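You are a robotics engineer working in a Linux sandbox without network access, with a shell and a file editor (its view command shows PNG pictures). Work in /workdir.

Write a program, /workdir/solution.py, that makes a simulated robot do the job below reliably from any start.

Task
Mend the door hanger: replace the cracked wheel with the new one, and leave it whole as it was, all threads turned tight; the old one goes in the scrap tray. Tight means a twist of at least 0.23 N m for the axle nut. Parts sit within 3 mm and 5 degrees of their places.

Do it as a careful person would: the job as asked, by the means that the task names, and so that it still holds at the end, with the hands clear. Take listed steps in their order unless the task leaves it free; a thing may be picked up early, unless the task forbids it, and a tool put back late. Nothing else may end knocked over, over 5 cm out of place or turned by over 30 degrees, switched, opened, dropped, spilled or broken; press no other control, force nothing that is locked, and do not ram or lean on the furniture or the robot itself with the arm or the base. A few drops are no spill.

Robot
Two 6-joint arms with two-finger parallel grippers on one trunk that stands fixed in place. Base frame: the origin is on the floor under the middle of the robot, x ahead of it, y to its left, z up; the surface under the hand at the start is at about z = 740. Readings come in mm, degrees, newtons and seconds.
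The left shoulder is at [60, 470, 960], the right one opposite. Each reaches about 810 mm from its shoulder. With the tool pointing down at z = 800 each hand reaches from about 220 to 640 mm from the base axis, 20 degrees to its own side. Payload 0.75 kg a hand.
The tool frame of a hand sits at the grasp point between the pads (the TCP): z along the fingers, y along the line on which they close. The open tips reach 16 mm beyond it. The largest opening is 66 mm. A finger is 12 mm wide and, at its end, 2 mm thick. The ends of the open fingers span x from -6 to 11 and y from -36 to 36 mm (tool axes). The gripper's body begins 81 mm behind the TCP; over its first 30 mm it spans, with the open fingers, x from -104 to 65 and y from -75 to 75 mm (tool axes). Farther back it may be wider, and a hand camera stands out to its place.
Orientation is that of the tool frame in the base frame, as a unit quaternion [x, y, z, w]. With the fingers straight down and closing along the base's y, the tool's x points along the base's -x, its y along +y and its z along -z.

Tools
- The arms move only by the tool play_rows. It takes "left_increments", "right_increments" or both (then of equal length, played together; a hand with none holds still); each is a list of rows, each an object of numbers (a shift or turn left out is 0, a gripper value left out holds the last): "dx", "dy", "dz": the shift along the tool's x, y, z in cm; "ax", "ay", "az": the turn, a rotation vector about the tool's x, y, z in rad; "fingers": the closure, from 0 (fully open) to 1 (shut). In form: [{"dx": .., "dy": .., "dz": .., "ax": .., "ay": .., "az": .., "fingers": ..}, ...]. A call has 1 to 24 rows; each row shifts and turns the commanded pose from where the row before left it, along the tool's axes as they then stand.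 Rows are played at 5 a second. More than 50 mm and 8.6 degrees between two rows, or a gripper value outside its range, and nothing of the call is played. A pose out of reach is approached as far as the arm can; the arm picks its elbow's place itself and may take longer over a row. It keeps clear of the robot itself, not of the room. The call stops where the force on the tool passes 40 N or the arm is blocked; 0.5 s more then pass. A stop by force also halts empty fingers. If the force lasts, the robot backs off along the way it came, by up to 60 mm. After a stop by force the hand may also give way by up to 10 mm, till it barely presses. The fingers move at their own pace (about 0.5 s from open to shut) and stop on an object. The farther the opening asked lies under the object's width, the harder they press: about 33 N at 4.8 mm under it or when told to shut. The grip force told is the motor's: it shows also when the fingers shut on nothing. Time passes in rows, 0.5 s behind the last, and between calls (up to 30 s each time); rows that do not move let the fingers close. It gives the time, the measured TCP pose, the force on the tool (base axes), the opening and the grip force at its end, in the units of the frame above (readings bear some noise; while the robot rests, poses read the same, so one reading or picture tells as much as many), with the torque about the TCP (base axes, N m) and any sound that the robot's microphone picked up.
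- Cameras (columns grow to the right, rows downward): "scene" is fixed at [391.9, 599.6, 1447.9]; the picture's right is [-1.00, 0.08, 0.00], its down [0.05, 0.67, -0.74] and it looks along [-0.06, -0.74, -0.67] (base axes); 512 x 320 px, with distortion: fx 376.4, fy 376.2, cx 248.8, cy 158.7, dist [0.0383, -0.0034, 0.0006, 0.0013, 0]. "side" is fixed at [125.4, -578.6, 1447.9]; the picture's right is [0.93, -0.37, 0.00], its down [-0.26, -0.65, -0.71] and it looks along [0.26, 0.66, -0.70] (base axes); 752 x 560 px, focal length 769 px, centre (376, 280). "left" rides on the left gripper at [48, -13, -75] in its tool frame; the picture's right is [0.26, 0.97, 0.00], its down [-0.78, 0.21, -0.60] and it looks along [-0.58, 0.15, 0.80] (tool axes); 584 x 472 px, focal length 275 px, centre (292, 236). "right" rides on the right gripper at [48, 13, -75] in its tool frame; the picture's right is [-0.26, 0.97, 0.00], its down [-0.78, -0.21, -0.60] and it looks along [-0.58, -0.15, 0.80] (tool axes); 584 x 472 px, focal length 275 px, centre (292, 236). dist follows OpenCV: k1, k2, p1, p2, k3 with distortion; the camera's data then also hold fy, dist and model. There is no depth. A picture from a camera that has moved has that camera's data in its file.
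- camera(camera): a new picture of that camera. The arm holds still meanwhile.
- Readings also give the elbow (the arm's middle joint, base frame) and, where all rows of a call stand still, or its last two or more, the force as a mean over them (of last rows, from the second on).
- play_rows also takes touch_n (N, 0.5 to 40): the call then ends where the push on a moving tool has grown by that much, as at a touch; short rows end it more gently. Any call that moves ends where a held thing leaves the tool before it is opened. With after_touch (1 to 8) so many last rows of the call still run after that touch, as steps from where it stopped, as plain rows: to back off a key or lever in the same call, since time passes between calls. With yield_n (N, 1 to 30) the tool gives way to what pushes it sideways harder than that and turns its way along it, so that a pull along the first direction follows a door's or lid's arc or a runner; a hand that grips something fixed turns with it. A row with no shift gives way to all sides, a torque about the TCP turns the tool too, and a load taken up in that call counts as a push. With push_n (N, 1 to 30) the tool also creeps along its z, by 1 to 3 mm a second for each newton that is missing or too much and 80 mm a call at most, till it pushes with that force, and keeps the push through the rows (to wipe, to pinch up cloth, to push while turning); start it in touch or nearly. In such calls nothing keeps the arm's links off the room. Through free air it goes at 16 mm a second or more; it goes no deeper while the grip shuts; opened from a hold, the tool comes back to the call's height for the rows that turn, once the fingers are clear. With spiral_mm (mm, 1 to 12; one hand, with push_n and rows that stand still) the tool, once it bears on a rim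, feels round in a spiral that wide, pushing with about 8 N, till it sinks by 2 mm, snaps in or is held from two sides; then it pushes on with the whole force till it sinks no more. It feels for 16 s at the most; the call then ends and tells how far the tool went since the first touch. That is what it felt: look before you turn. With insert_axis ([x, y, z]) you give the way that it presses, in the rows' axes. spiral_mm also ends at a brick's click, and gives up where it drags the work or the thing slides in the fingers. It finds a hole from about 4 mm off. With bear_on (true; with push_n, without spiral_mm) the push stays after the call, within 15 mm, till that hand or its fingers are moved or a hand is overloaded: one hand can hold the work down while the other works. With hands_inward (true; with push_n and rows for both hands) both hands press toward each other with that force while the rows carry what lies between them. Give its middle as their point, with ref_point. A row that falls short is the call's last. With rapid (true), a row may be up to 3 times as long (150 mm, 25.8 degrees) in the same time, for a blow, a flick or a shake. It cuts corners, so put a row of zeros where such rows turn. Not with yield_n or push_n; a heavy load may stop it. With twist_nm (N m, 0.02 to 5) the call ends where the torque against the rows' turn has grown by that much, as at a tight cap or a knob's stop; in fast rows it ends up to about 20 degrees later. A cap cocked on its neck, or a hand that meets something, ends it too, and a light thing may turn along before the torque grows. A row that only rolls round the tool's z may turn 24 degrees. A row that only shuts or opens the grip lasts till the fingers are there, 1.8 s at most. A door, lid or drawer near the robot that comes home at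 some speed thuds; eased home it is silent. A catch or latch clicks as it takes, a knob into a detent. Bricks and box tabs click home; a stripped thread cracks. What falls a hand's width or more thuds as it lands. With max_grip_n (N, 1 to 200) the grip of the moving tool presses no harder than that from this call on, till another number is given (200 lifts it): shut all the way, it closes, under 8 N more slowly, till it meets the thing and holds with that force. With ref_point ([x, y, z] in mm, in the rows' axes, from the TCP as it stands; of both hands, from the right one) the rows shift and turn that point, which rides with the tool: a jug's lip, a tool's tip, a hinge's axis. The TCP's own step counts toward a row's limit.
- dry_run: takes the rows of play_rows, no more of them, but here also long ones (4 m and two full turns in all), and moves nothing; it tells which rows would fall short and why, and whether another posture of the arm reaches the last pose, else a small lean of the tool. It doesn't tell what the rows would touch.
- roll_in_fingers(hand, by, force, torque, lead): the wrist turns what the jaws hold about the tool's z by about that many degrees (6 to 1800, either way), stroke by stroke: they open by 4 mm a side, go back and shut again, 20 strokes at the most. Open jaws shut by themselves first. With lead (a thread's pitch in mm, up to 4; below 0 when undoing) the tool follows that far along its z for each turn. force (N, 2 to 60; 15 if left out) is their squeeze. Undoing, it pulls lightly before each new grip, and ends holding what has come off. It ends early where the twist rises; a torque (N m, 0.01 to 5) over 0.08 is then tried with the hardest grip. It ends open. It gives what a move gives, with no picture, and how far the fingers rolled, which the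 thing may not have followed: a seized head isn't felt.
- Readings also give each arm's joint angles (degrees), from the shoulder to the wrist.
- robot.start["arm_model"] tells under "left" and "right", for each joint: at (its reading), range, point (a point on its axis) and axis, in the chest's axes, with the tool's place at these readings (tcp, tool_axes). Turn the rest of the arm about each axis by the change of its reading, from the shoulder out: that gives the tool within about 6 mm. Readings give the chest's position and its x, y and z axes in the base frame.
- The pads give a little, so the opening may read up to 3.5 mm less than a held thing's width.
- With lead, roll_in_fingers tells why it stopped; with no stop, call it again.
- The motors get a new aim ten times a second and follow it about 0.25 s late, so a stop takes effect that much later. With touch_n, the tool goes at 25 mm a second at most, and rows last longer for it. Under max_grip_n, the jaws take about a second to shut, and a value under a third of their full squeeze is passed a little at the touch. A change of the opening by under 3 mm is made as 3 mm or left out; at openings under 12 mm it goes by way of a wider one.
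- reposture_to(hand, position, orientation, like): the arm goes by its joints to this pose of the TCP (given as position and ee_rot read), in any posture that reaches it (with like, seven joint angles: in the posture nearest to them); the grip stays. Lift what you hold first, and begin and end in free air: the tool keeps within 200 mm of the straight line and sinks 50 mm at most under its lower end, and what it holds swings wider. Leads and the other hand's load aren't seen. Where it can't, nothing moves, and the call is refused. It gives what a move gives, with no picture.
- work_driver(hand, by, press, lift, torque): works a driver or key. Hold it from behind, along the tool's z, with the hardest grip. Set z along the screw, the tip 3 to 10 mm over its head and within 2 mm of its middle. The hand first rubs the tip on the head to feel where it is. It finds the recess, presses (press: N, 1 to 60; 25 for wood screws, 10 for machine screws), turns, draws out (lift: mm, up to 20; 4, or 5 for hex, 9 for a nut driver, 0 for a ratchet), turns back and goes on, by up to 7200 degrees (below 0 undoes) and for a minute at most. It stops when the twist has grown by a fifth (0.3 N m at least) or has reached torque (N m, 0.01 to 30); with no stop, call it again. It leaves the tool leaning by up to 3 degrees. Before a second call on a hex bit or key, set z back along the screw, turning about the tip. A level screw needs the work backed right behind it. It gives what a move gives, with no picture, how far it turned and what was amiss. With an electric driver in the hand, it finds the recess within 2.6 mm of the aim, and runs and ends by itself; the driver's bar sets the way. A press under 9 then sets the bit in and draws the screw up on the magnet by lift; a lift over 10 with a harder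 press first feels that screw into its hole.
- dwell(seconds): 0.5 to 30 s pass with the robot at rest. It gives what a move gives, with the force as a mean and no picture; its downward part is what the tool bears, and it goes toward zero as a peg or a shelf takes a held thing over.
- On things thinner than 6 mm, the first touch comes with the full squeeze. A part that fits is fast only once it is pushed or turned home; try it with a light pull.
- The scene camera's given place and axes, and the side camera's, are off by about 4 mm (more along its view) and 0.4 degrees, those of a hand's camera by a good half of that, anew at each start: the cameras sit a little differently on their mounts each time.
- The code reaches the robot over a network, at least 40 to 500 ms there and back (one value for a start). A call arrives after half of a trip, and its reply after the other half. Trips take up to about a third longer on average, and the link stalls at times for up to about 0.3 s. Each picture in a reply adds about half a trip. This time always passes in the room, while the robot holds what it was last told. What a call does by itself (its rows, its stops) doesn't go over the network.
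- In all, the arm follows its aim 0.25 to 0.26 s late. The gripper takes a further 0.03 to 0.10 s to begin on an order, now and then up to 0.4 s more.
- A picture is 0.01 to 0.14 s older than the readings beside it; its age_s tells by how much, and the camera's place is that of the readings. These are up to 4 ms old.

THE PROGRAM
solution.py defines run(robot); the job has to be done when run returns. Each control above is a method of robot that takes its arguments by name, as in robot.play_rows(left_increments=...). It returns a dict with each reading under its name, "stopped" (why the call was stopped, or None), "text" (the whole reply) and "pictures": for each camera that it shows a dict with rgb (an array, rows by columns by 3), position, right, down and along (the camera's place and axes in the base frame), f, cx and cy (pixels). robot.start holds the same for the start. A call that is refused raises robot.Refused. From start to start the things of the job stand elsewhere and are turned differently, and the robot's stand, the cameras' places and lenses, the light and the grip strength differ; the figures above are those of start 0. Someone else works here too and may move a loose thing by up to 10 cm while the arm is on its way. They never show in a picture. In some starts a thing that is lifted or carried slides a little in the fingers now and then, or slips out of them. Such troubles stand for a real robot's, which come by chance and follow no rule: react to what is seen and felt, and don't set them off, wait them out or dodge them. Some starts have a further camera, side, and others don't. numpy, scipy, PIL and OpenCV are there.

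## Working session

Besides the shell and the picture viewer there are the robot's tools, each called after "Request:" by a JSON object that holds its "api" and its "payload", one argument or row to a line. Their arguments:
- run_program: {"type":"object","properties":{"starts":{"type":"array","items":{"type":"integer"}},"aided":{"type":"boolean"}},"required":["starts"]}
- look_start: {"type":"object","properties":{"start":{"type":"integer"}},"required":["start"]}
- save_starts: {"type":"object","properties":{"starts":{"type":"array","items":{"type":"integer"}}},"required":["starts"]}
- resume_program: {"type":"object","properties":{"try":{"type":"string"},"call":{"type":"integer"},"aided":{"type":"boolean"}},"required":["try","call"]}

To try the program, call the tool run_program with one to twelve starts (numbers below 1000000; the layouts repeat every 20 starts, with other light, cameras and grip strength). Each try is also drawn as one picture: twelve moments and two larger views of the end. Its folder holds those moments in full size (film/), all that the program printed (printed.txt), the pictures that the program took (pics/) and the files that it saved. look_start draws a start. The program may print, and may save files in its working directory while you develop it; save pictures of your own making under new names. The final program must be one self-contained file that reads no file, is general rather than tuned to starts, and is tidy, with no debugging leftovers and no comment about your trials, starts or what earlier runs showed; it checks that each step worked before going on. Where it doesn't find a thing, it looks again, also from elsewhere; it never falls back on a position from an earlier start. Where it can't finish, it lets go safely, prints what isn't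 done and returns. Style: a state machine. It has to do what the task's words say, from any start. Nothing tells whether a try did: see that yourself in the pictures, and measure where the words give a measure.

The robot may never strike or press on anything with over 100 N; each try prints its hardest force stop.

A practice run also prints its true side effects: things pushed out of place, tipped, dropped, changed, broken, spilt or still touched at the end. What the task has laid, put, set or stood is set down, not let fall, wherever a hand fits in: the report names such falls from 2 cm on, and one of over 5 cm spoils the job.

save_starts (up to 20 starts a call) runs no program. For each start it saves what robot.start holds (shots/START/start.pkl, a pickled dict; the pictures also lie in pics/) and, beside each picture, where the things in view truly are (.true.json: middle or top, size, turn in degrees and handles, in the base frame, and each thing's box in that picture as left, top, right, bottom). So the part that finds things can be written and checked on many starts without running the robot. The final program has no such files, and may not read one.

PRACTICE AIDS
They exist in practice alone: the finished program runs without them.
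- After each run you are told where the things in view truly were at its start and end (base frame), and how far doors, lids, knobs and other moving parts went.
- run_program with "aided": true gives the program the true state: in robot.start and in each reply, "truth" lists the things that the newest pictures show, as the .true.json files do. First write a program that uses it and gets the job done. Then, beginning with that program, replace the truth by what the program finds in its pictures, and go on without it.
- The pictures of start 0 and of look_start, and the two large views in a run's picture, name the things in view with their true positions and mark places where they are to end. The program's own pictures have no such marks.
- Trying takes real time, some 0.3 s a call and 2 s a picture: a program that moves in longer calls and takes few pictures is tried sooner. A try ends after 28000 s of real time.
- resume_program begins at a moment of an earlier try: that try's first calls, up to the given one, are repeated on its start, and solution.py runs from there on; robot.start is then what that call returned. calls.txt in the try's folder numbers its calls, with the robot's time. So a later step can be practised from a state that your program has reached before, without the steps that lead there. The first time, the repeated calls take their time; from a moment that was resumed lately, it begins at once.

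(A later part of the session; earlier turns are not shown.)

```bash
cd /workdir && cat src/[a-z]_*.py | cmp - solution.py && sed -n 1,60p solution.py && wc -l src/*.py
```

```text
"""Mends the door hanger: takes it apart down to the cracked wheel, scraps that, and builds it up with the new one.

Models of the parts are matched to the hand cameras' pictures, and the block under the hanger shows each soft arm
where it truly is. The states of the job are methods of Job; run() steps through them. Lengths are in millimetres.
"""
from contextlib import suppress
from itertools import product, takewhile

import cv2
import numpy as np
from scipy.spatial.transform import Rotation

# ---------------------------------------------------------------- geometry

UP = np.array([0.0, 0.0, 1.0])


def rot(v):
    return Rotation.from_rotvec(v).as_matrix()


def rotvec(R):
    return Rotation.from_matrix(R).as_rotvec()


def rz(deg):
    return rot([0, 0, np.radians(deg)])


def pose(R=None, p=(0, 0, 0)):
    T = np.eye(4)
    if R is not None:
        T[:3, :3] = R
    T[:3, 3] = p
    return T


def shift(x=0.0, y=0.0, z=0.0):
    return pose(None, (x, y, z))


def inv(T):
    return pose(T[:3, :3].T, -T[:3, :3].T @ T[:3, 3])


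def apply(T, P):
    return np.asarray(P, float) @ T[:3, :3].T + T[:3, 3]


def nudge(d):
    """The pose of a small motion: a shift in mm and a rotation vector."""
    return pose(rot(d[3:]), d[:3])


def motion(T):
    return np.r_[T[:3, 3], rotvec(T[:3, :3])]


def adjoint(T):
    """Carries a small motion from the frame T into the frame that T is given in."""
  100 src/a_geo.py
  231 src/b_shapes.py
  346 src/c_vis.py
  318 src/d_arm.py
  154 src/e_bench.py
  766 src/f_job.py
 1915 total
```

```bash
cd /workdir && cat src/f_job.py
```

```text
# ---------------------------------------------------------------- the job

TIGHT = 0.23  # N m
STROKE_END = 168.0
FIRST_TURN = -100.0
HOVER = 45.0
NUT_OPENING = 34.0
SLIP = 11.0  # degrees by which a nut lags the fingers for each millimetre that it forces them apart


class Workshop:
    """What is known of the bench, and how to look at it and get about over it."""

    def __init__(self, robot):
        readings = dict(robot.start)
        self.robot, self.arms = robot, [Arm(robot, hand, readings) for hand in MOUNTS]
        self.arm, self.out = self.arms[0], list(self.arms)
        self.chart, self.strap, self.fresh = Chart(), np.eye(4), []
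        self.old = Part('the cracked wheel', OLD_WHEEL, shift(*AXLE, 54), 15, 55.0, 0.7)
        self.new = Part('the new wheel', NEW_WHEEL, shift(*AXLE, 54), 15, 55.0, 0.7)
        self.collar = Part('the collar', COLLAR, shift(*AXLE, 69), 15, 24.8, 0.2)
        self.plate = Part('the cheek plate', PLATE, shift(0, -32, 78), 180, 35.5, 1.5)
        self.nuts = [Part(name, NUT, shift(*at, 86), 60, 16.3)
                     for name, at in (('the axle nut', AXLE), ("the post's nut", POST))]
        self.tray = Part('the scrap tray', TRAY, None, 180)
        self.parts = [self.old, self.new, self.collar, self.plate, *self.nuts]
        self.held, self.hold = None, np.eye(4)
        for part in self.parts:
            if part is not self.new:
                part.expect(part.seat, (1, 1, 0.5), (1, 1, 20 if part in self.nuts else 2))
                part.tight = part in self.nuts

    # ---- what is believed

    def scene(self, *left_out):
        return [(BLOCK, np.eye(4)), (STRAP, self.strap)] + [
            (part.shape, part.T) for part in self.parts + [self.tray] if not part.lost and part not in left_out]

    def terrain(self, part=None):
        left_out = [(part.shape, part.T)] if part and part is not self.held else []
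        return Terrain(self.chart, self.scene(part, self.held), left_out, self.arm.world)

    def off_seat(self, part):
        """How far a part is beside its place and above it."""
        off = (inv(self.strap @ part.seat) @ part.T)[:3, 3]
        return np.hypot(*off[:2]), off[2]

    def seated(self, part):
        beside, above = self.off_seat(part)
        return not part.lost and beside < 3 and above < (4.5 if part.tight else 3) and tilt_of(part.T) < 5

    def on_stud(self, part):
        """Whether the free length of a stud runs through one of a part's bores."""
        return any(np.hypot(*bore[:2] - stud) < 5 and bore[2] > foot
                   for bore in apply(inv(self.strap) @ part.T, part.bores) for stud, foot in ((AXLE, 43), (POST, 35)))

    def threaded(self, part):
        """Whether a part is a nut that its stud's thread may be holding."""
        beside, above = self.off_seat(part)
        return part in self.nuts and beside < 5 and above < (11 if tilt_of(part.T) < 20 else 7)

    def cocked(self, nut):
        beside, above = self.off_seat(nut)
        return above > 7 and (beside > 3 or tilt_of(nut.T) > 10)

    def on_bench(self, part):
        return part.T[2, 3] < part.half + 3 and tilt_of(part.T) < 10

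    def credence(self, part, start):
        """How believable it is that a part got to where it was found; below zero for a look-alike.

        A part may fall onto strange things close by, but far away it can only have rolled over the bench.
        """
        terrain, feet = self.terrain(part), apply(part.T, part.shape.feet)
        if (feet[:, 2] - under(terrain.solid, feet)).min() > 7 and np.hypot(*(part.T[:3, 3] - start)[:2]) > 140:
            return -1.0
        return 1 - under(terrain.clutter, feet).mean() / 3

    def scrapped(self):
        P = apply(inv(self.tray.T) @ self.old.T, OLD_WHEEL.hull)
        return not (self.old.lost or self.tray.lost) and (np.abs(P) < TRAY.high + [3, 3, 5]).all()

    # ---- looking

    def look(self):
        """Takes a picture and learns from it where the arm, the strap and the bare bench are."""
        arm = self.arm
        if self.held:
            self.held.T = arm.at @ self.hold
        shot, scene, begin = arm.shoot(), self.scene(), None
        if not arm.sightings:
            found = spot_hanger(shot, HANGER.middle, 220)
            if found.share < 0.8:
                return shot
            arm.move_world(found.T)
            shot.camera, begin = arm.at @ arm.mount, arm.at @ arm.mount @ shot.view @ found.T
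        slope = arm.expect(arm.joints)[1]
        cov = slope @ arm.cov @ slope.T + spread(1, 0.4)
        if 0 < len(arm.sightings) < 4:
            begin = Finder([shot], HANGER, []).track(np.eye(4), cov).T
        found = fit([shot], BLOCK, scene[1:], np.eye(4), cov, begin=begin)
        if 0 < found.share < 0.7:
            found = Finder([shot], BLOCK, scene[1:]).track(np.eye(4), 4 * cov)
        if found.share > 0.7:
            arm.learn(shot.view @ found.T, found.info)
            shot.camera = arm.at @ arm.mount
            self.refit_strap(shot)
        self.chart.enter(shot, self.scene(), 14 if self.held else 2)
        self.fresh = self.fresh[-11:] + [(arm, arm.joints, shot)]
        return shot

    def fresh_shots(self, count):
        """The latest pictures taken since anything was handled, placed by what the arms have learnt by now."""
        for arm, joints, shot in self.fresh:
            shot.camera = arm.place(joints) @ arm.mount
        return [shot for _, _, shot in self.fresh[-count:]]

    def refit_strap(self, shot):
        """The strap lies loosely on its pins, and what is on its studs shifts with it."""
        scene = self.scene()
        found = fit([shot], STRAP, scene[:1] + scene[2:], self.strap, spread((0.7, 0.5, 0.01), (0.01, 0.01, 0.3)))
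        if found.share > 0.6 and np.linalg.norm(shot.camera[:3, 3]) < 300:
            for part in self.parts:
                if part is not self.held and self.off_seat(part)[0] < 3:
                    part.T = found.T @ inv(self.strap) @ part.T
            self.strap = found.T

    def refit(self, part, shot):
        """Finds a part about where it is believed and tells how well it matches, or else counts it as lost."""
        if part is self.tray:
            return self.refit_tray(shot)
        finder = Finder([shot], part.shape, self.scene(part))
        for cov in (part.cov, 2 * part.cov + spread(3, 6)):
            found = finder.track(part.T, cov)
            part.lost = found.merit < 0.05 or found.share + min(found.merit, 0.3) < (0.7 if part.half_hidden else 0.88)
            if not part.lost:
                part.T, part.cov = found.T, np.linalg.inv(np.linalg.inv(cov) + found.info)
                part.cov += spread((1, 1, 0.3), (0.5, 0.5, 2))
                return found.share + found.merit
        return 0.0

    def refit_tray(self, shot):
        """The same for the tray, which stands level and is so nearly square that either side may be the long one."""
        tray, finder = self.tray, Finder([shot], TRAY, self.scene(self.tray))
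        fits = [finder.track(levelled(tray.T) @ pose(rz(deg)), spread((6, 6, 1.5), (0.7, 0.7, 8))) for deg in (0, 90)]
        found = max(fits, key=lambda found: found.share + found.merit)
        tray.lost = found.merit < 0.05 or found.share + min(found.merit, 0.3) < 0.6
        tray.T = tray.T if tray.lost else levelled(found.T)
        return 0.0 if tray.lost else found.share + found.merit

    def view(self, target, distance, yaw=None, arms=None):
        """Takes a picture of a place, with the best placed hand pointing at it."""
        terrain, choices = self.terrain(), []
        for arm in arms or self.arms:
            poses = arm.pointing_at(target, distance)
            costs = terrain.costs(arm, poses, OPENING) + 2 * (arm is not self.arm)
            costs += 0 if yaw is None else np.abs(wrap(STANCES[:, 1] - yaw)) / 30
            choices.append((*cheapest(arm, poses, costs), arm))
        _, goal, arm = min(choices, key=lambda choice: choice[0])
        if goal is None:
            return None
        self.travel(arm, goal)
        return self.look()

    # ---- getting about

    def travel(self, arm, goal):
        """Takes a hand to a pose, or to above it, high enough to clear everything; the other hand makes way."""
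        for other in self.arms:
            if other is not arm:
                self.retire(other)
        self.out = [arm]
        self.fly(arm, goal)

    def retire(self, arm):
        if arm in self.out:
            self.fly(arm, inv(arm.world) @ pose(DOWN, arm.chain.shoulder * [1, 0.8, 0] + [240, 0, BENCH + 310]))
            self.out.remove(arm)

    def fly(self, arm, goal):
        self.arm, begin, part = arm, arm.joints, self.held
        ends = (arm.posture(arm.within_reach(turned(goal, rz(deg)))) for deg in (0, 15, -15, 30, -30))
        end = next((q for q in ends if q is not None), None)
        if end is None:
            raise Setback('the arm has no posture for a place')
        path = np.linspace(begin, end, int(np.abs(np.degrees(end - begin) / [3, 3, 4, 7, 7, 7]).max()) + 2)
        poses = np.array([arm.place(q) for q in path])
        heights = poses[:, 2, 3].copy()
        if self.chart.bare.any():
            # A held part may slide down in the fingers on the way.
            more = apply(shift(z=part.half) @ self.hold, part.shape.feet) if part else hand_points(OPENING)
            P = apply_all(poses, np.vstack([hand_points(arm.width), more]))
            heights += np.maximum((np.maximum(under(self.terrain().wide, P), 10) + 15 - P[..., 2]).max(1), 0)
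        heights = np.minimum(np.maximum.accumulate(heights), np.maximum.accumulate(heights[::-1])[::-1])
        arm.rise(heights[0] - poses[0, 2, 3])
        poses[:, 2, 3] = heights
        path = [arm.solve(arm.within_reach(T), q) for q, T in zip(path, poses)]
        arm.drive(path[1:], width=None if part else OPENING)


def spot_hanger(shot, near, radius):
    return Finder([shot], HANGER, []).spot(lambda P: 0 * P[..., :2], near, radius, level=True)


class Job(Workshop):
    """The state machine: each state does one step and names the next."""

    def __init__(self, robot):
        super().__init__(robot)
        self.part, self.target, self.goal, self.helper = None, None, None, None
        self.surveyed, self.rounds, self.setbacks = False, 0, 0

    # ---- planning

    def places(self, part, target, terrain, arm):
        """The poses that a part may end in at a target, with their costs."""
        if target == 'seat':
            places, costs = [self.strap @ part.seat @ shift(z=(STUD_TOP - 82) * (part in self.nuts))], [0.0]
        elif target == 'tray':
            places, costs = [shift(*self.tray.T[:2, 3], TRAY_FLOOR + part.half)], [0.0]
        else:
            places, costs = self.free_places(part, terrain, arm)
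        poses = (np.reshape(places, (-1, 1, 4, 4)) @ part.turns).reshape(-1, 4, 4)
        costs = np.repeat(costs, len(part.turns))
        return poses, costs + 3 * (part is self.plate) * (poses[:, 1, 1] < -0.5)

    def free_places(self, part, terrain, arm):
        """Bare places near the hanger that the hands can work at, with few things on the way there."""
        size, ways = part.shape.high[0], CELLS - part.seat[:3, 3] * [1, 1, 0]
        cost = np.linalg.norm(ways, axis=2) / 80 + np.maximum(part.shape.radius + 35 - terrain.room, 0) / 12
        cost += 4 * np.max([under(terrain.clutter, CELLS - share * ways) for share in np.linspace(0, 0.8, 7)], 0)
        cost += np.maximum(CELLS @ arm.world[0, :3] - 20, 0) / 20
        for user in {arm, self.helper or arm}:
            cost += np.maximum(np.linalg.norm((CELLS - user.shoulder)[..., :2], axis=2) - 550, 0) / 20
        cost[terrain.room < size + 10] = np.inf
        places, costs = [], []
        while len(places) < 8 and np.isfinite(cost).any():
            cell = np.unravel_index(cost.argmin(), cost.shape)
            for deg in (0, 45, 90, 135) if part is self.plate else (0,):
                T = pose(rz(deg), CELLS[cell] + part.half * UP)
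                room = under(terrain.room, apply(T, part.shape.feet)).min()
                if room > 8:
                    places.append(T)
                    costs.append(cost[cell] + 10 / room + 0.2 * (deg > 0))
            cost[np.linalg.norm(CELLS - CELLS[cell], axis=2) < 20] = np.inf
        return places, np.array(costs) - min(costs, default=0)

    def placing(self, arm, hold, places, terrain):
        """The cost and the hand's pose for the best way to bring a held part to one of its places."""
        part, on_stud, (ends, extra) = self.part, self.target == 'seat', places
        sweep = FIRST_TURN * (on_stud and part in self.nuts)
        rise = max(15, on_stud * (STUD_TOP + 6 + part.half - part.seat[2, 3]))

        def best(hand, more):
            costs = np.mean([terrain.costs(arm, ends @ pose(rz(deg), 3 * UP) @ hand, part.opening, rise)
                             for deg in {0.0, sweep}], 0)
            turning = 0.3 * (1 - (ends @ hand)[:, :3, 0] @ arm.at[:3, 0]) * (part is self.held)
            return cheapest(arm, ends @ hand, costs + extra + turning + more, sweep)

        flat = best(inv(hold), 0)
        return best(part.tipped(inv(hold)), 6) if flat[1] is None and self.target == 'bench' else flat

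    def best_grasp(self):
        """The cost, arm and pose of the best grasp that takes the part from where it lies to its target."""
        part, best = self.part, (np.inf, None, None)
        terrain, frames = self.terrain(part), [upright(part.T)]
        if tilt_of(part.T) > 60:
            frames.append(frames[0] @ pose(DOWN))
        for arm in self.arms:
            places = self.places(part, self.target, terrain, arm)
            for T in frames:
                for extra, hands in part.grips():
                    extra += 0.8 * (arm is not self.arm)
                    costs = terrain.costs(arm, T @ hands, part.opening, self.lift_of(part)) + extra
                    cost, grasp = cheapest(arm, T @ hands, np.where(costs < best[0], costs, np.inf))
                    if grasp is not None:
                        cost += self.placing(arm, inv(grasp) @ T, places, terrain)[0]
                        best = min(best, (cost, arm, grasp), key=lambda choice: choice[0])
        return best

    def lift_of(self, part):
        """How far a part must rise to be free."""
        return max(15, (STUD_TOP + 6 + part.half - part.T[2, 3]) * self.on_stud(part))

    def plan(self, wanted):
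        """Chooses between going straight to the wanted target and a stop on the bench; gives the arm and grasp."""
        part, self.target = self.part, wanted
        end = self.tray.T if wanted == 'tray' else self.strap @ part.seat
        self.helper = min(self.arms, key=lambda arm: np.linalg.norm(end[:3, 3] - arm.shoulder))
        best, detour = self.best_grasp(), 4 + 2 * part.stops
        if best[0] > detour and wanted != 'bench':
            self.target = 'bench'
            other = self.best_grasp()
            best, self.target = (other, 'bench') if other[0] + detour < best[0] else (best, wanted)
< truncated lines 297-443 >
...tback(f'there is no way to get at {part.name}')
        self.travel(arm, shift(z=HOVER) @ press)
        before = part.T[:3, 3]
        if not self.refit(part, self.look()):
            return 'choose'
        press = shift(*part.T[:3, 3] - before) @ press
        part.lost, part.setbacks, self.fresh = True, part.setbacks + 1, []
        arm.go(shift(z=arm.at[2, 3] - press[2, 3]) @ press, width=0)
        arm.go(shift(z=8) @ press)
        arm.settle(shift(z=8) @ press, across=1, height=3, turn=5)
        self.lower(press)
        # The tips bear on the rim of a narrow bore; into a wide one they only dip, or they would wedge.
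        arm.go(shift(*way - 2.5 * UP) @ press, pace=6, push=5 * (part.bore_radii[0] < 7))
        part.T = shift(*way) @ part.T
        return 'choose'

    def close_on(self, part, grasp, leeway=1.0):
        miss = self.arm.settle(grasp, across=0.8, height=leeway, turn=2)
        if np.hypot(*miss[:2]) > 3 or abs(miss[2]) > leeway + 2:
            raise Setback(f'the fingers do not get down to {part.name}')
        if abs(self.arm.grip(0) - part.width - 0.5) > 3.5:
            raise Setback(f'the fingers did not close on {part.name}')

    def take_up(self, part):
        self.held, self.arm.load, part.half_hidden = part, part.weight, False
        self.hold = inv(self.arm.at) @ part.T
        self.hold = self.hold if self.hold[2, 2] < 0 else self.hold @ pose(DOWN)
        self.hold[1, 3] = 0

    def carry(self):
        """Brings the held part over its target, and there sees how it sits in the fingers."""
        part, arm, seen = self.held, self.arm, False
        for attempt in range(6):
            # The hand's own shadow can make each place look taken once the hand is over it.
            if attempt < 4:
                terrain = self.terrain()
            self.goal = self.placing(arm, self.hold, self.places(part, self.target, terrain, arm), terrain)[1]
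            if self.goal is None:
                self.target = 'bench'
            elif seen and arm.near(self.goal):
                return 'fit' if self.target == 'seat' else 'set_down'
            else:
                self.travel(arm, shift(z=20) @ self.goal)
                shot, seen = self.look(), True
                if not self.refit_held(shot) or self.target == 'tray' and not self.refit(self.tray, shot):
                    self.target = 'bench'
        raise Setback(f'there is no place for {part.name}')

    def refit_held(self, shot):
        part, arm = self.held, self.arm
        if arm.width < part.width - 4:
            raise Setback(f'{part.name} is not in the fingers')
        into = adjoint(pose(self.hold[:3, :3].T))
        for cov in (spread((2, 0.3, 2), (1.5, 5, 2)), spread((7, 0.5, 7), (3, 18, 5))):
            part.cov = into @ cov @ into.T
            found = self.refit(part, shot)
            if found:
                break
        self.hold, part.lost = inv(arm.at) @ part.T, False
        return found

    def set_down(self):
        """Lowers the part until it rests, and lets go."""
        arm = self.arm
        arm.go(shift(z=arm.at[2, 3] - self.goal[2, 3]) @ self.goal, shift(z=8) @ self.goal)
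        if self.lower(self.goal) > 8:
            self.chart.block((self.goal @ self.hold)[:3, 3], self.held.shape.radius + 10)
            raise Setback(f'something is in the way under {self.held.name}')
        self.held.stops += 1
        self.let_go((3, 3, 0.5), (1.5, 1.5, 8))
        return 'confirm'

    def lower(self, goal):
        """Goes down to just under a pose, and tells how far above it the hand came to rest."""
        for _ in range(4):
            before = self.arm.at[2, 3]
            self.arm.go(shift(z=-2) @ goal, pace=5)
            height, push = self.arm.at[2, 3], self.arm.reading('mean force')[2]
            if height < goal[2, 3] + 1 or abs(height - before) < 0.5 or push > 17:
                break
        return height - goal[2, 3]

    def let_go(self, mm, deg):
        part, arm = self.held, self.arm
        arm.grip(part.opening)
        self.held, arm.load, self.fresh = None, 0.0, []
        part.expect(self.goal @ self.hold, mm, deg)

    def fit(self):
        """Threads the part over the studs and down onto its seat."""
        part, arm, goal = self.held, self.arm, self.goal
        underside = (goal @ self.hold)[2, 3] - part.half
        mouth = shift(z=(SHOULDER if underside < SHOULDER - 2 else STUD_TOP) - underside) @ goal
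        over = shift(z=STUD_TOP + 5 - underside) @ goal
        arm.go(shift(z=arm.at[2, 3] - goal[2, 3]) @ goal, over)
        if underside < SHOULDER - 2:
            arm.settle(over, across=1.0, height=3)
            arm.go(shift(z=4) @ mouth, pace=6)
        arm.settle(shift(z=4) @ mouth, height=2)
        if part in self.nuts:
            return 'start_nut'
        self.feel_in(mouth)
        if self.lower(goal) > 2.5 + min(part.setbacks, 3):
            raise Setback(f'{part.name} sticks above its seat')
        self.let_go((0.7, 0.7, 1.5), (1.5, 1.5, 2))
        return 'confirm'

    def feel_in(self, mouth):
        """Presses lightly and circles ever wider until the bore has taken the stud."""
        arm, turns = self.arm, np.radians(np.arange(0, 720, 45))
        for radius in (0, 1.0, 1.8, 2.6):
            if radius:
                x, y, *_, turn = arm.miss(mouth)
                width = radius * np.linspace(0.5, 1, len(turns))
                arm.sway(np.c_[x + width * np.cos(turns), y + width * np.sin(turns), turn + 0 * turns], push=7)
            if self.lower(shift(z=-5) @ mouth) < 2:
                return
        raise Setback(f'{self.held.name} does not go onto the studs')

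    def start_nut(self):
        """Sets a nut on its stud and gives it a first turn, and lets go only when it still bears there."""
        arm, goal, stud = self.arm, self.goal, (self.goal @ self.hold)[:3, 3]
        self.lower(goal)
        arm.go(*[turned(shift(z=-4) @ goal, rz(deg), stud) for deg in np.linspace(0, FIRST_TURN, 16)])
        self.goal = turned(goal, rz(FIRST_TURN), stud)
        for leeway in (1.5, 2.0, 2.5, 3.0):
            miss = arm.miss(self.goal)
            if np.hypot(*miss[:2]) > leeway:
                arm.sway([miss[[0, 1, 5]]], push=4)
            elif miss[2] < -leeway / 1.5:
                self.lower(self.goal)
            else:
                self.let_go((0.7, 0.7, 1.5), (2, 2, 8))
                return 'confirm'
        raise Setback(f'{self.held.name} does not sit on its stud')

    def confirm(self):
        """Draws the hand back and sees whether the part lies as it was left."""
        self.travel(self.arm, shift(z=HOVER) @ self.arm.at)
        self.refit(self.part, self.look())
        return 'choose'

    def nut_grasp(self, nut, arm, tips):
        """The hand's pose with its tips at a height, on a nut's stud and the flats nearest to its present turn."""
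        middle = np.r_[(self.strap @ nut.seat)[:2, 3], nut.T[2, 3]]
        yaw = yaw_of(arm.at) + wrap(yaw_of(nut.T) - yaw_of(arm.at), 60)
        grasp = arm.within_reach(pose(rz(yaw) @ DOWN, np.r_[middle[:2], tips + TIP]), 8, middle)
        return shift(z=0.15 * tilt_of(grasp)) @ grasp

    def reach_nut(self, nut):
        """Looks at a nut from just above and, if it sits on its stud, brings the open fingers down to it."""
        arm = max(self.arms, key=lambda arm: min(arm.slack(nut.T @ pose(DOWN)), 20) + 5 * (arm is self.arm))
        self.travel(arm, shift(z=HOVER) @ self.nut_grasp(nut, arm, PLATE_TOP))
        if not (self.refit(nut, self.look()) and self.threaded(nut)):
            return False
        self.fresh = []
        over = shift(z=22) @ self.nut_grasp(nut, arm, PLATE_TOP)
        arm.go(over, width=NUT_OPENING)
        arm.settle(over, across=1.5, height=4, turn=5)
        arm.go(shift(z=-14) @ over, pace=8)
        return True

    def regrip(self, nut, deg, by_tips=False):
        """Takes a new grip on a nut with room for a turn; the tips rise clear of the plate as the wrist goes back."""
        arm, sense = self.arm, np.sign(deg)
        arm.grip(NUT_OPENING)
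        if sense * arm.twist + abs(deg) > STROKE_END:
            arm.settle(self.nut_grasp(nut, arm, PLATE_TOP + 9), across=2.5, height=3, tilt=3, turn=30)
            arm.roll(-sense * 60 * ((STROKE_END - 8 + sense * arm.twist) // 60))
        underside = max(nut.T[2, 3] - nut.half, PLATE_TOP)
        lowest, highest = max(PLATE_TOP + 0.7, underside - (0 if by_tips else 4)), underside + 2.7
        self.close_on(nut, self.nut_grasp(nut, arm, (lowest + highest) / 2), (highest - lowest) / 2)

    def turn_nut(self, nut, deg, **options):
        """Turns a gripped nut by so much, or as far as the wrist allows, and tells whether the twist stopped it."""
        arm, sense, before = self.arm, np.sign(deg), self.arm.twist
        stopped = arm.roll(sense * min(abs(deg), STROKE_END - sense * before), **options)
        nut.T = shift(z=PITCH * (arm.twist - before) / 360) @ nut.T
        nut.T[:3, :3] = rz(yaw_of(arm.at) - sense * SLIP * max(arm.width - nut.width, 0))
        return stopped

    def unscrew(self):
        """Runs a nut up and off its thread, lifts it, and sees that the cheek plate stays behind."""
        nut = self.part
        if not self.reach_nut(nut):
            return 'choose'
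        arm, nut.tight = self.arm, False
        for _ in range(9):
            to_go = 360 * (STUD_TOP + nut.half - nut.T[2, 3]) / PITCH - 170
            if to_go > 30:
                self.regrip(nut, to_go)
                self.turn_nut(nut, to_go)
        self.regrip(nut, 360, by_tips=True)
        self.turn_nut(nut, 360)
        nut.T[2, 3] = STUD_TOP + nut.half
        self.goal, self.helper = arm.at, arm
        self.take_up(nut)
        arm.rise(9, pace=4)
        found = Finder([self.look()], PLATE, self.scene(self.plate)).track(self.plate.T, spread((1, 1, 6), (3, 3, 1)))
        if found.share < 0.65 or found.T[2, 3] < self.plate.T[2, 3] + 4:
            arm.rise(self.goal[2, 3] + 20 - arm.at[2, 3], pace=6)
            return 'carry'
        self.lower(self.goal)
        self.let_go((0.7, 0.7, 3), (1, 1, 10))
        return 'confirm'

    def screw(self):
        """Runs a nut down until the twist rises, pressing while it takes the thread, and then turns it tight."""
        nut = self.part
        if not self.reach_nut(nut):
            return 'choose'
        arm = self.arm
        for _ in range(int(self.off_seat(nut)[1] / PITCH) + 6):
            above = self.off_seat(nut)[1]
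            self.regrip(nut, -360)
            if above > 7:
                arm.go(shift(z=-3) @ arm.at)
            if self.turn_nut(nut, -360, pace=23 if above > 3 else 8, twist_nm=0.7 * TIGHT):
                nut.tight = self.tighten(nut)
                if nut.tight:
                    break
        arm.grip(nut.opening)
        nut.T[2, 3] = max(nut.T[2, 3], nut.seat[2, 3])
        nut.expect(nut.T, (0.7, 0.7, 3), (1, 1, 10))
        return 'confirm'

    def tighten(self, nut):
        """Turns on in small steps, for a good margin over the twist that is asked, and tells whether that is passed."""
        arm, most = self.arm, 0.0
        for _ in range(4):
            self.regrip(nut, -25)
            for _ in range(5):
                self.turn_nut(nut, -2.5)
                most = max(most, arm.torque)
                if most > 1.75 * TIGHT or arm.width > nut.width + 0.9:
                    break
            if not 0.6 * TIGHT < most < 1.75 * TIGHT:
                break
            if self.off_seat(nut)[1] < 3:
                nut.T[2, 3] = nut.seat[2, 3]
        nut.twist = most
        return bool(most > 1.15 * TIGHT)

    def inspect(self):
        """A last look at the tray and at the top of the hanger."""
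        for parts in ([self.tray, self.old], [self.plate, *self.nuts]):
            shot = self.view(parts[0].T[:3, 3], 90)
            for part in parts if shot else []:
                self.refit(part, shot)
        return 'choose' if self.undone() else 'finish'

    def undone(self):
        return ([f'{self.old.name} is not in {self.tray.name}'] * (not self.scrapped())
                + [f'{part.name} is not in its place' for part in self.parts[1:] if not self.seated(part)]
                + [f'{nut.name} is not turned tight' for nut in self.nuts if not nut.tight])

    def after_setback(self, state):
        """The state to go on with when one has failed."""
        self.setbacks += 1
        if self.part:
            self.part.setbacks += 3 if state == 'search' else 1
        hopeless = self.setbacks > (40 if self.surveyed else 3) or self.part and self.part.setbacks > 12
        ending = {'give_up': 'release', 'release': 'finish', 'finish': 'report'}
        return ending.get(state, 'give_up' if hopeless else 'recover')

    def note_drop(self):
        arm, part = self.arm, self.held
        if part:
            part.T = arm.at @ self.hold
            if arm.width < part.width - 4:
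                part.lost, self.held, arm.load, self.fresh = True, None, 0.0, []

    def recover(self):
        """Frees the hand and goes on from how things are now."""
        self.note_drop()
        arm, part = self.arm, self.held
        if part:
            arm.rise(self.lift_of(part) + 4, pace=8)
            if part.setbacks % 3 == 0:
                self.target = 'bench'
            return 'carry'
        if arm.width > 3:
            arm.grip(arm.width + 10)
        if self.part in self.parts and self.part.setbacks % 3 == 0 and not (self.part.lost or self.on_stud(self.part)):
            return 'drag'
        return 'choose' if self.surveyed else 'survey'

    def give_up(self):
        """Puts what is still held on a free place of the bench."""
        self.note_drop()
        if self.held:
            self.target = 'bench'
            self.carry()
            self.set_down()
        return 'release'

    def release(self):
        """Opens the fingers, but only once what they hold rests on something."""
        self.note_drop()
        if self.held:
            with suppress(Setback):
                self.arm.go(shift(z=self.held.half - self.held.T[2, 3]) @ self.arm.at, pace=4, touch_n=12)
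        self.held = None
        self.arm.grip(self.arm.width + 10)
        return 'finish'

    def finish(self):
        for arm in list(self.out):
            self.retire(arm)
        return 'report'

    def report(self):
        undone, twists = self.undone(), ' and '.join(f'{nut.name} {nut.twist:.2f} N m' for nut in self.nuts)
        print('Not done: ' + '; '.join(undone) if undone else f'The hanger is mended. Twists: {twists}.')


def run(robot):
    job, state = Job(robot), 'survey'
    while state:
        try:
            state = getattr(job, state)()
        except (Setback, robot.Refused, ValueError, IndexError) as setback:
            print(f'Setback in {state}: {setback}')
            state = job.after_setback(state)
```

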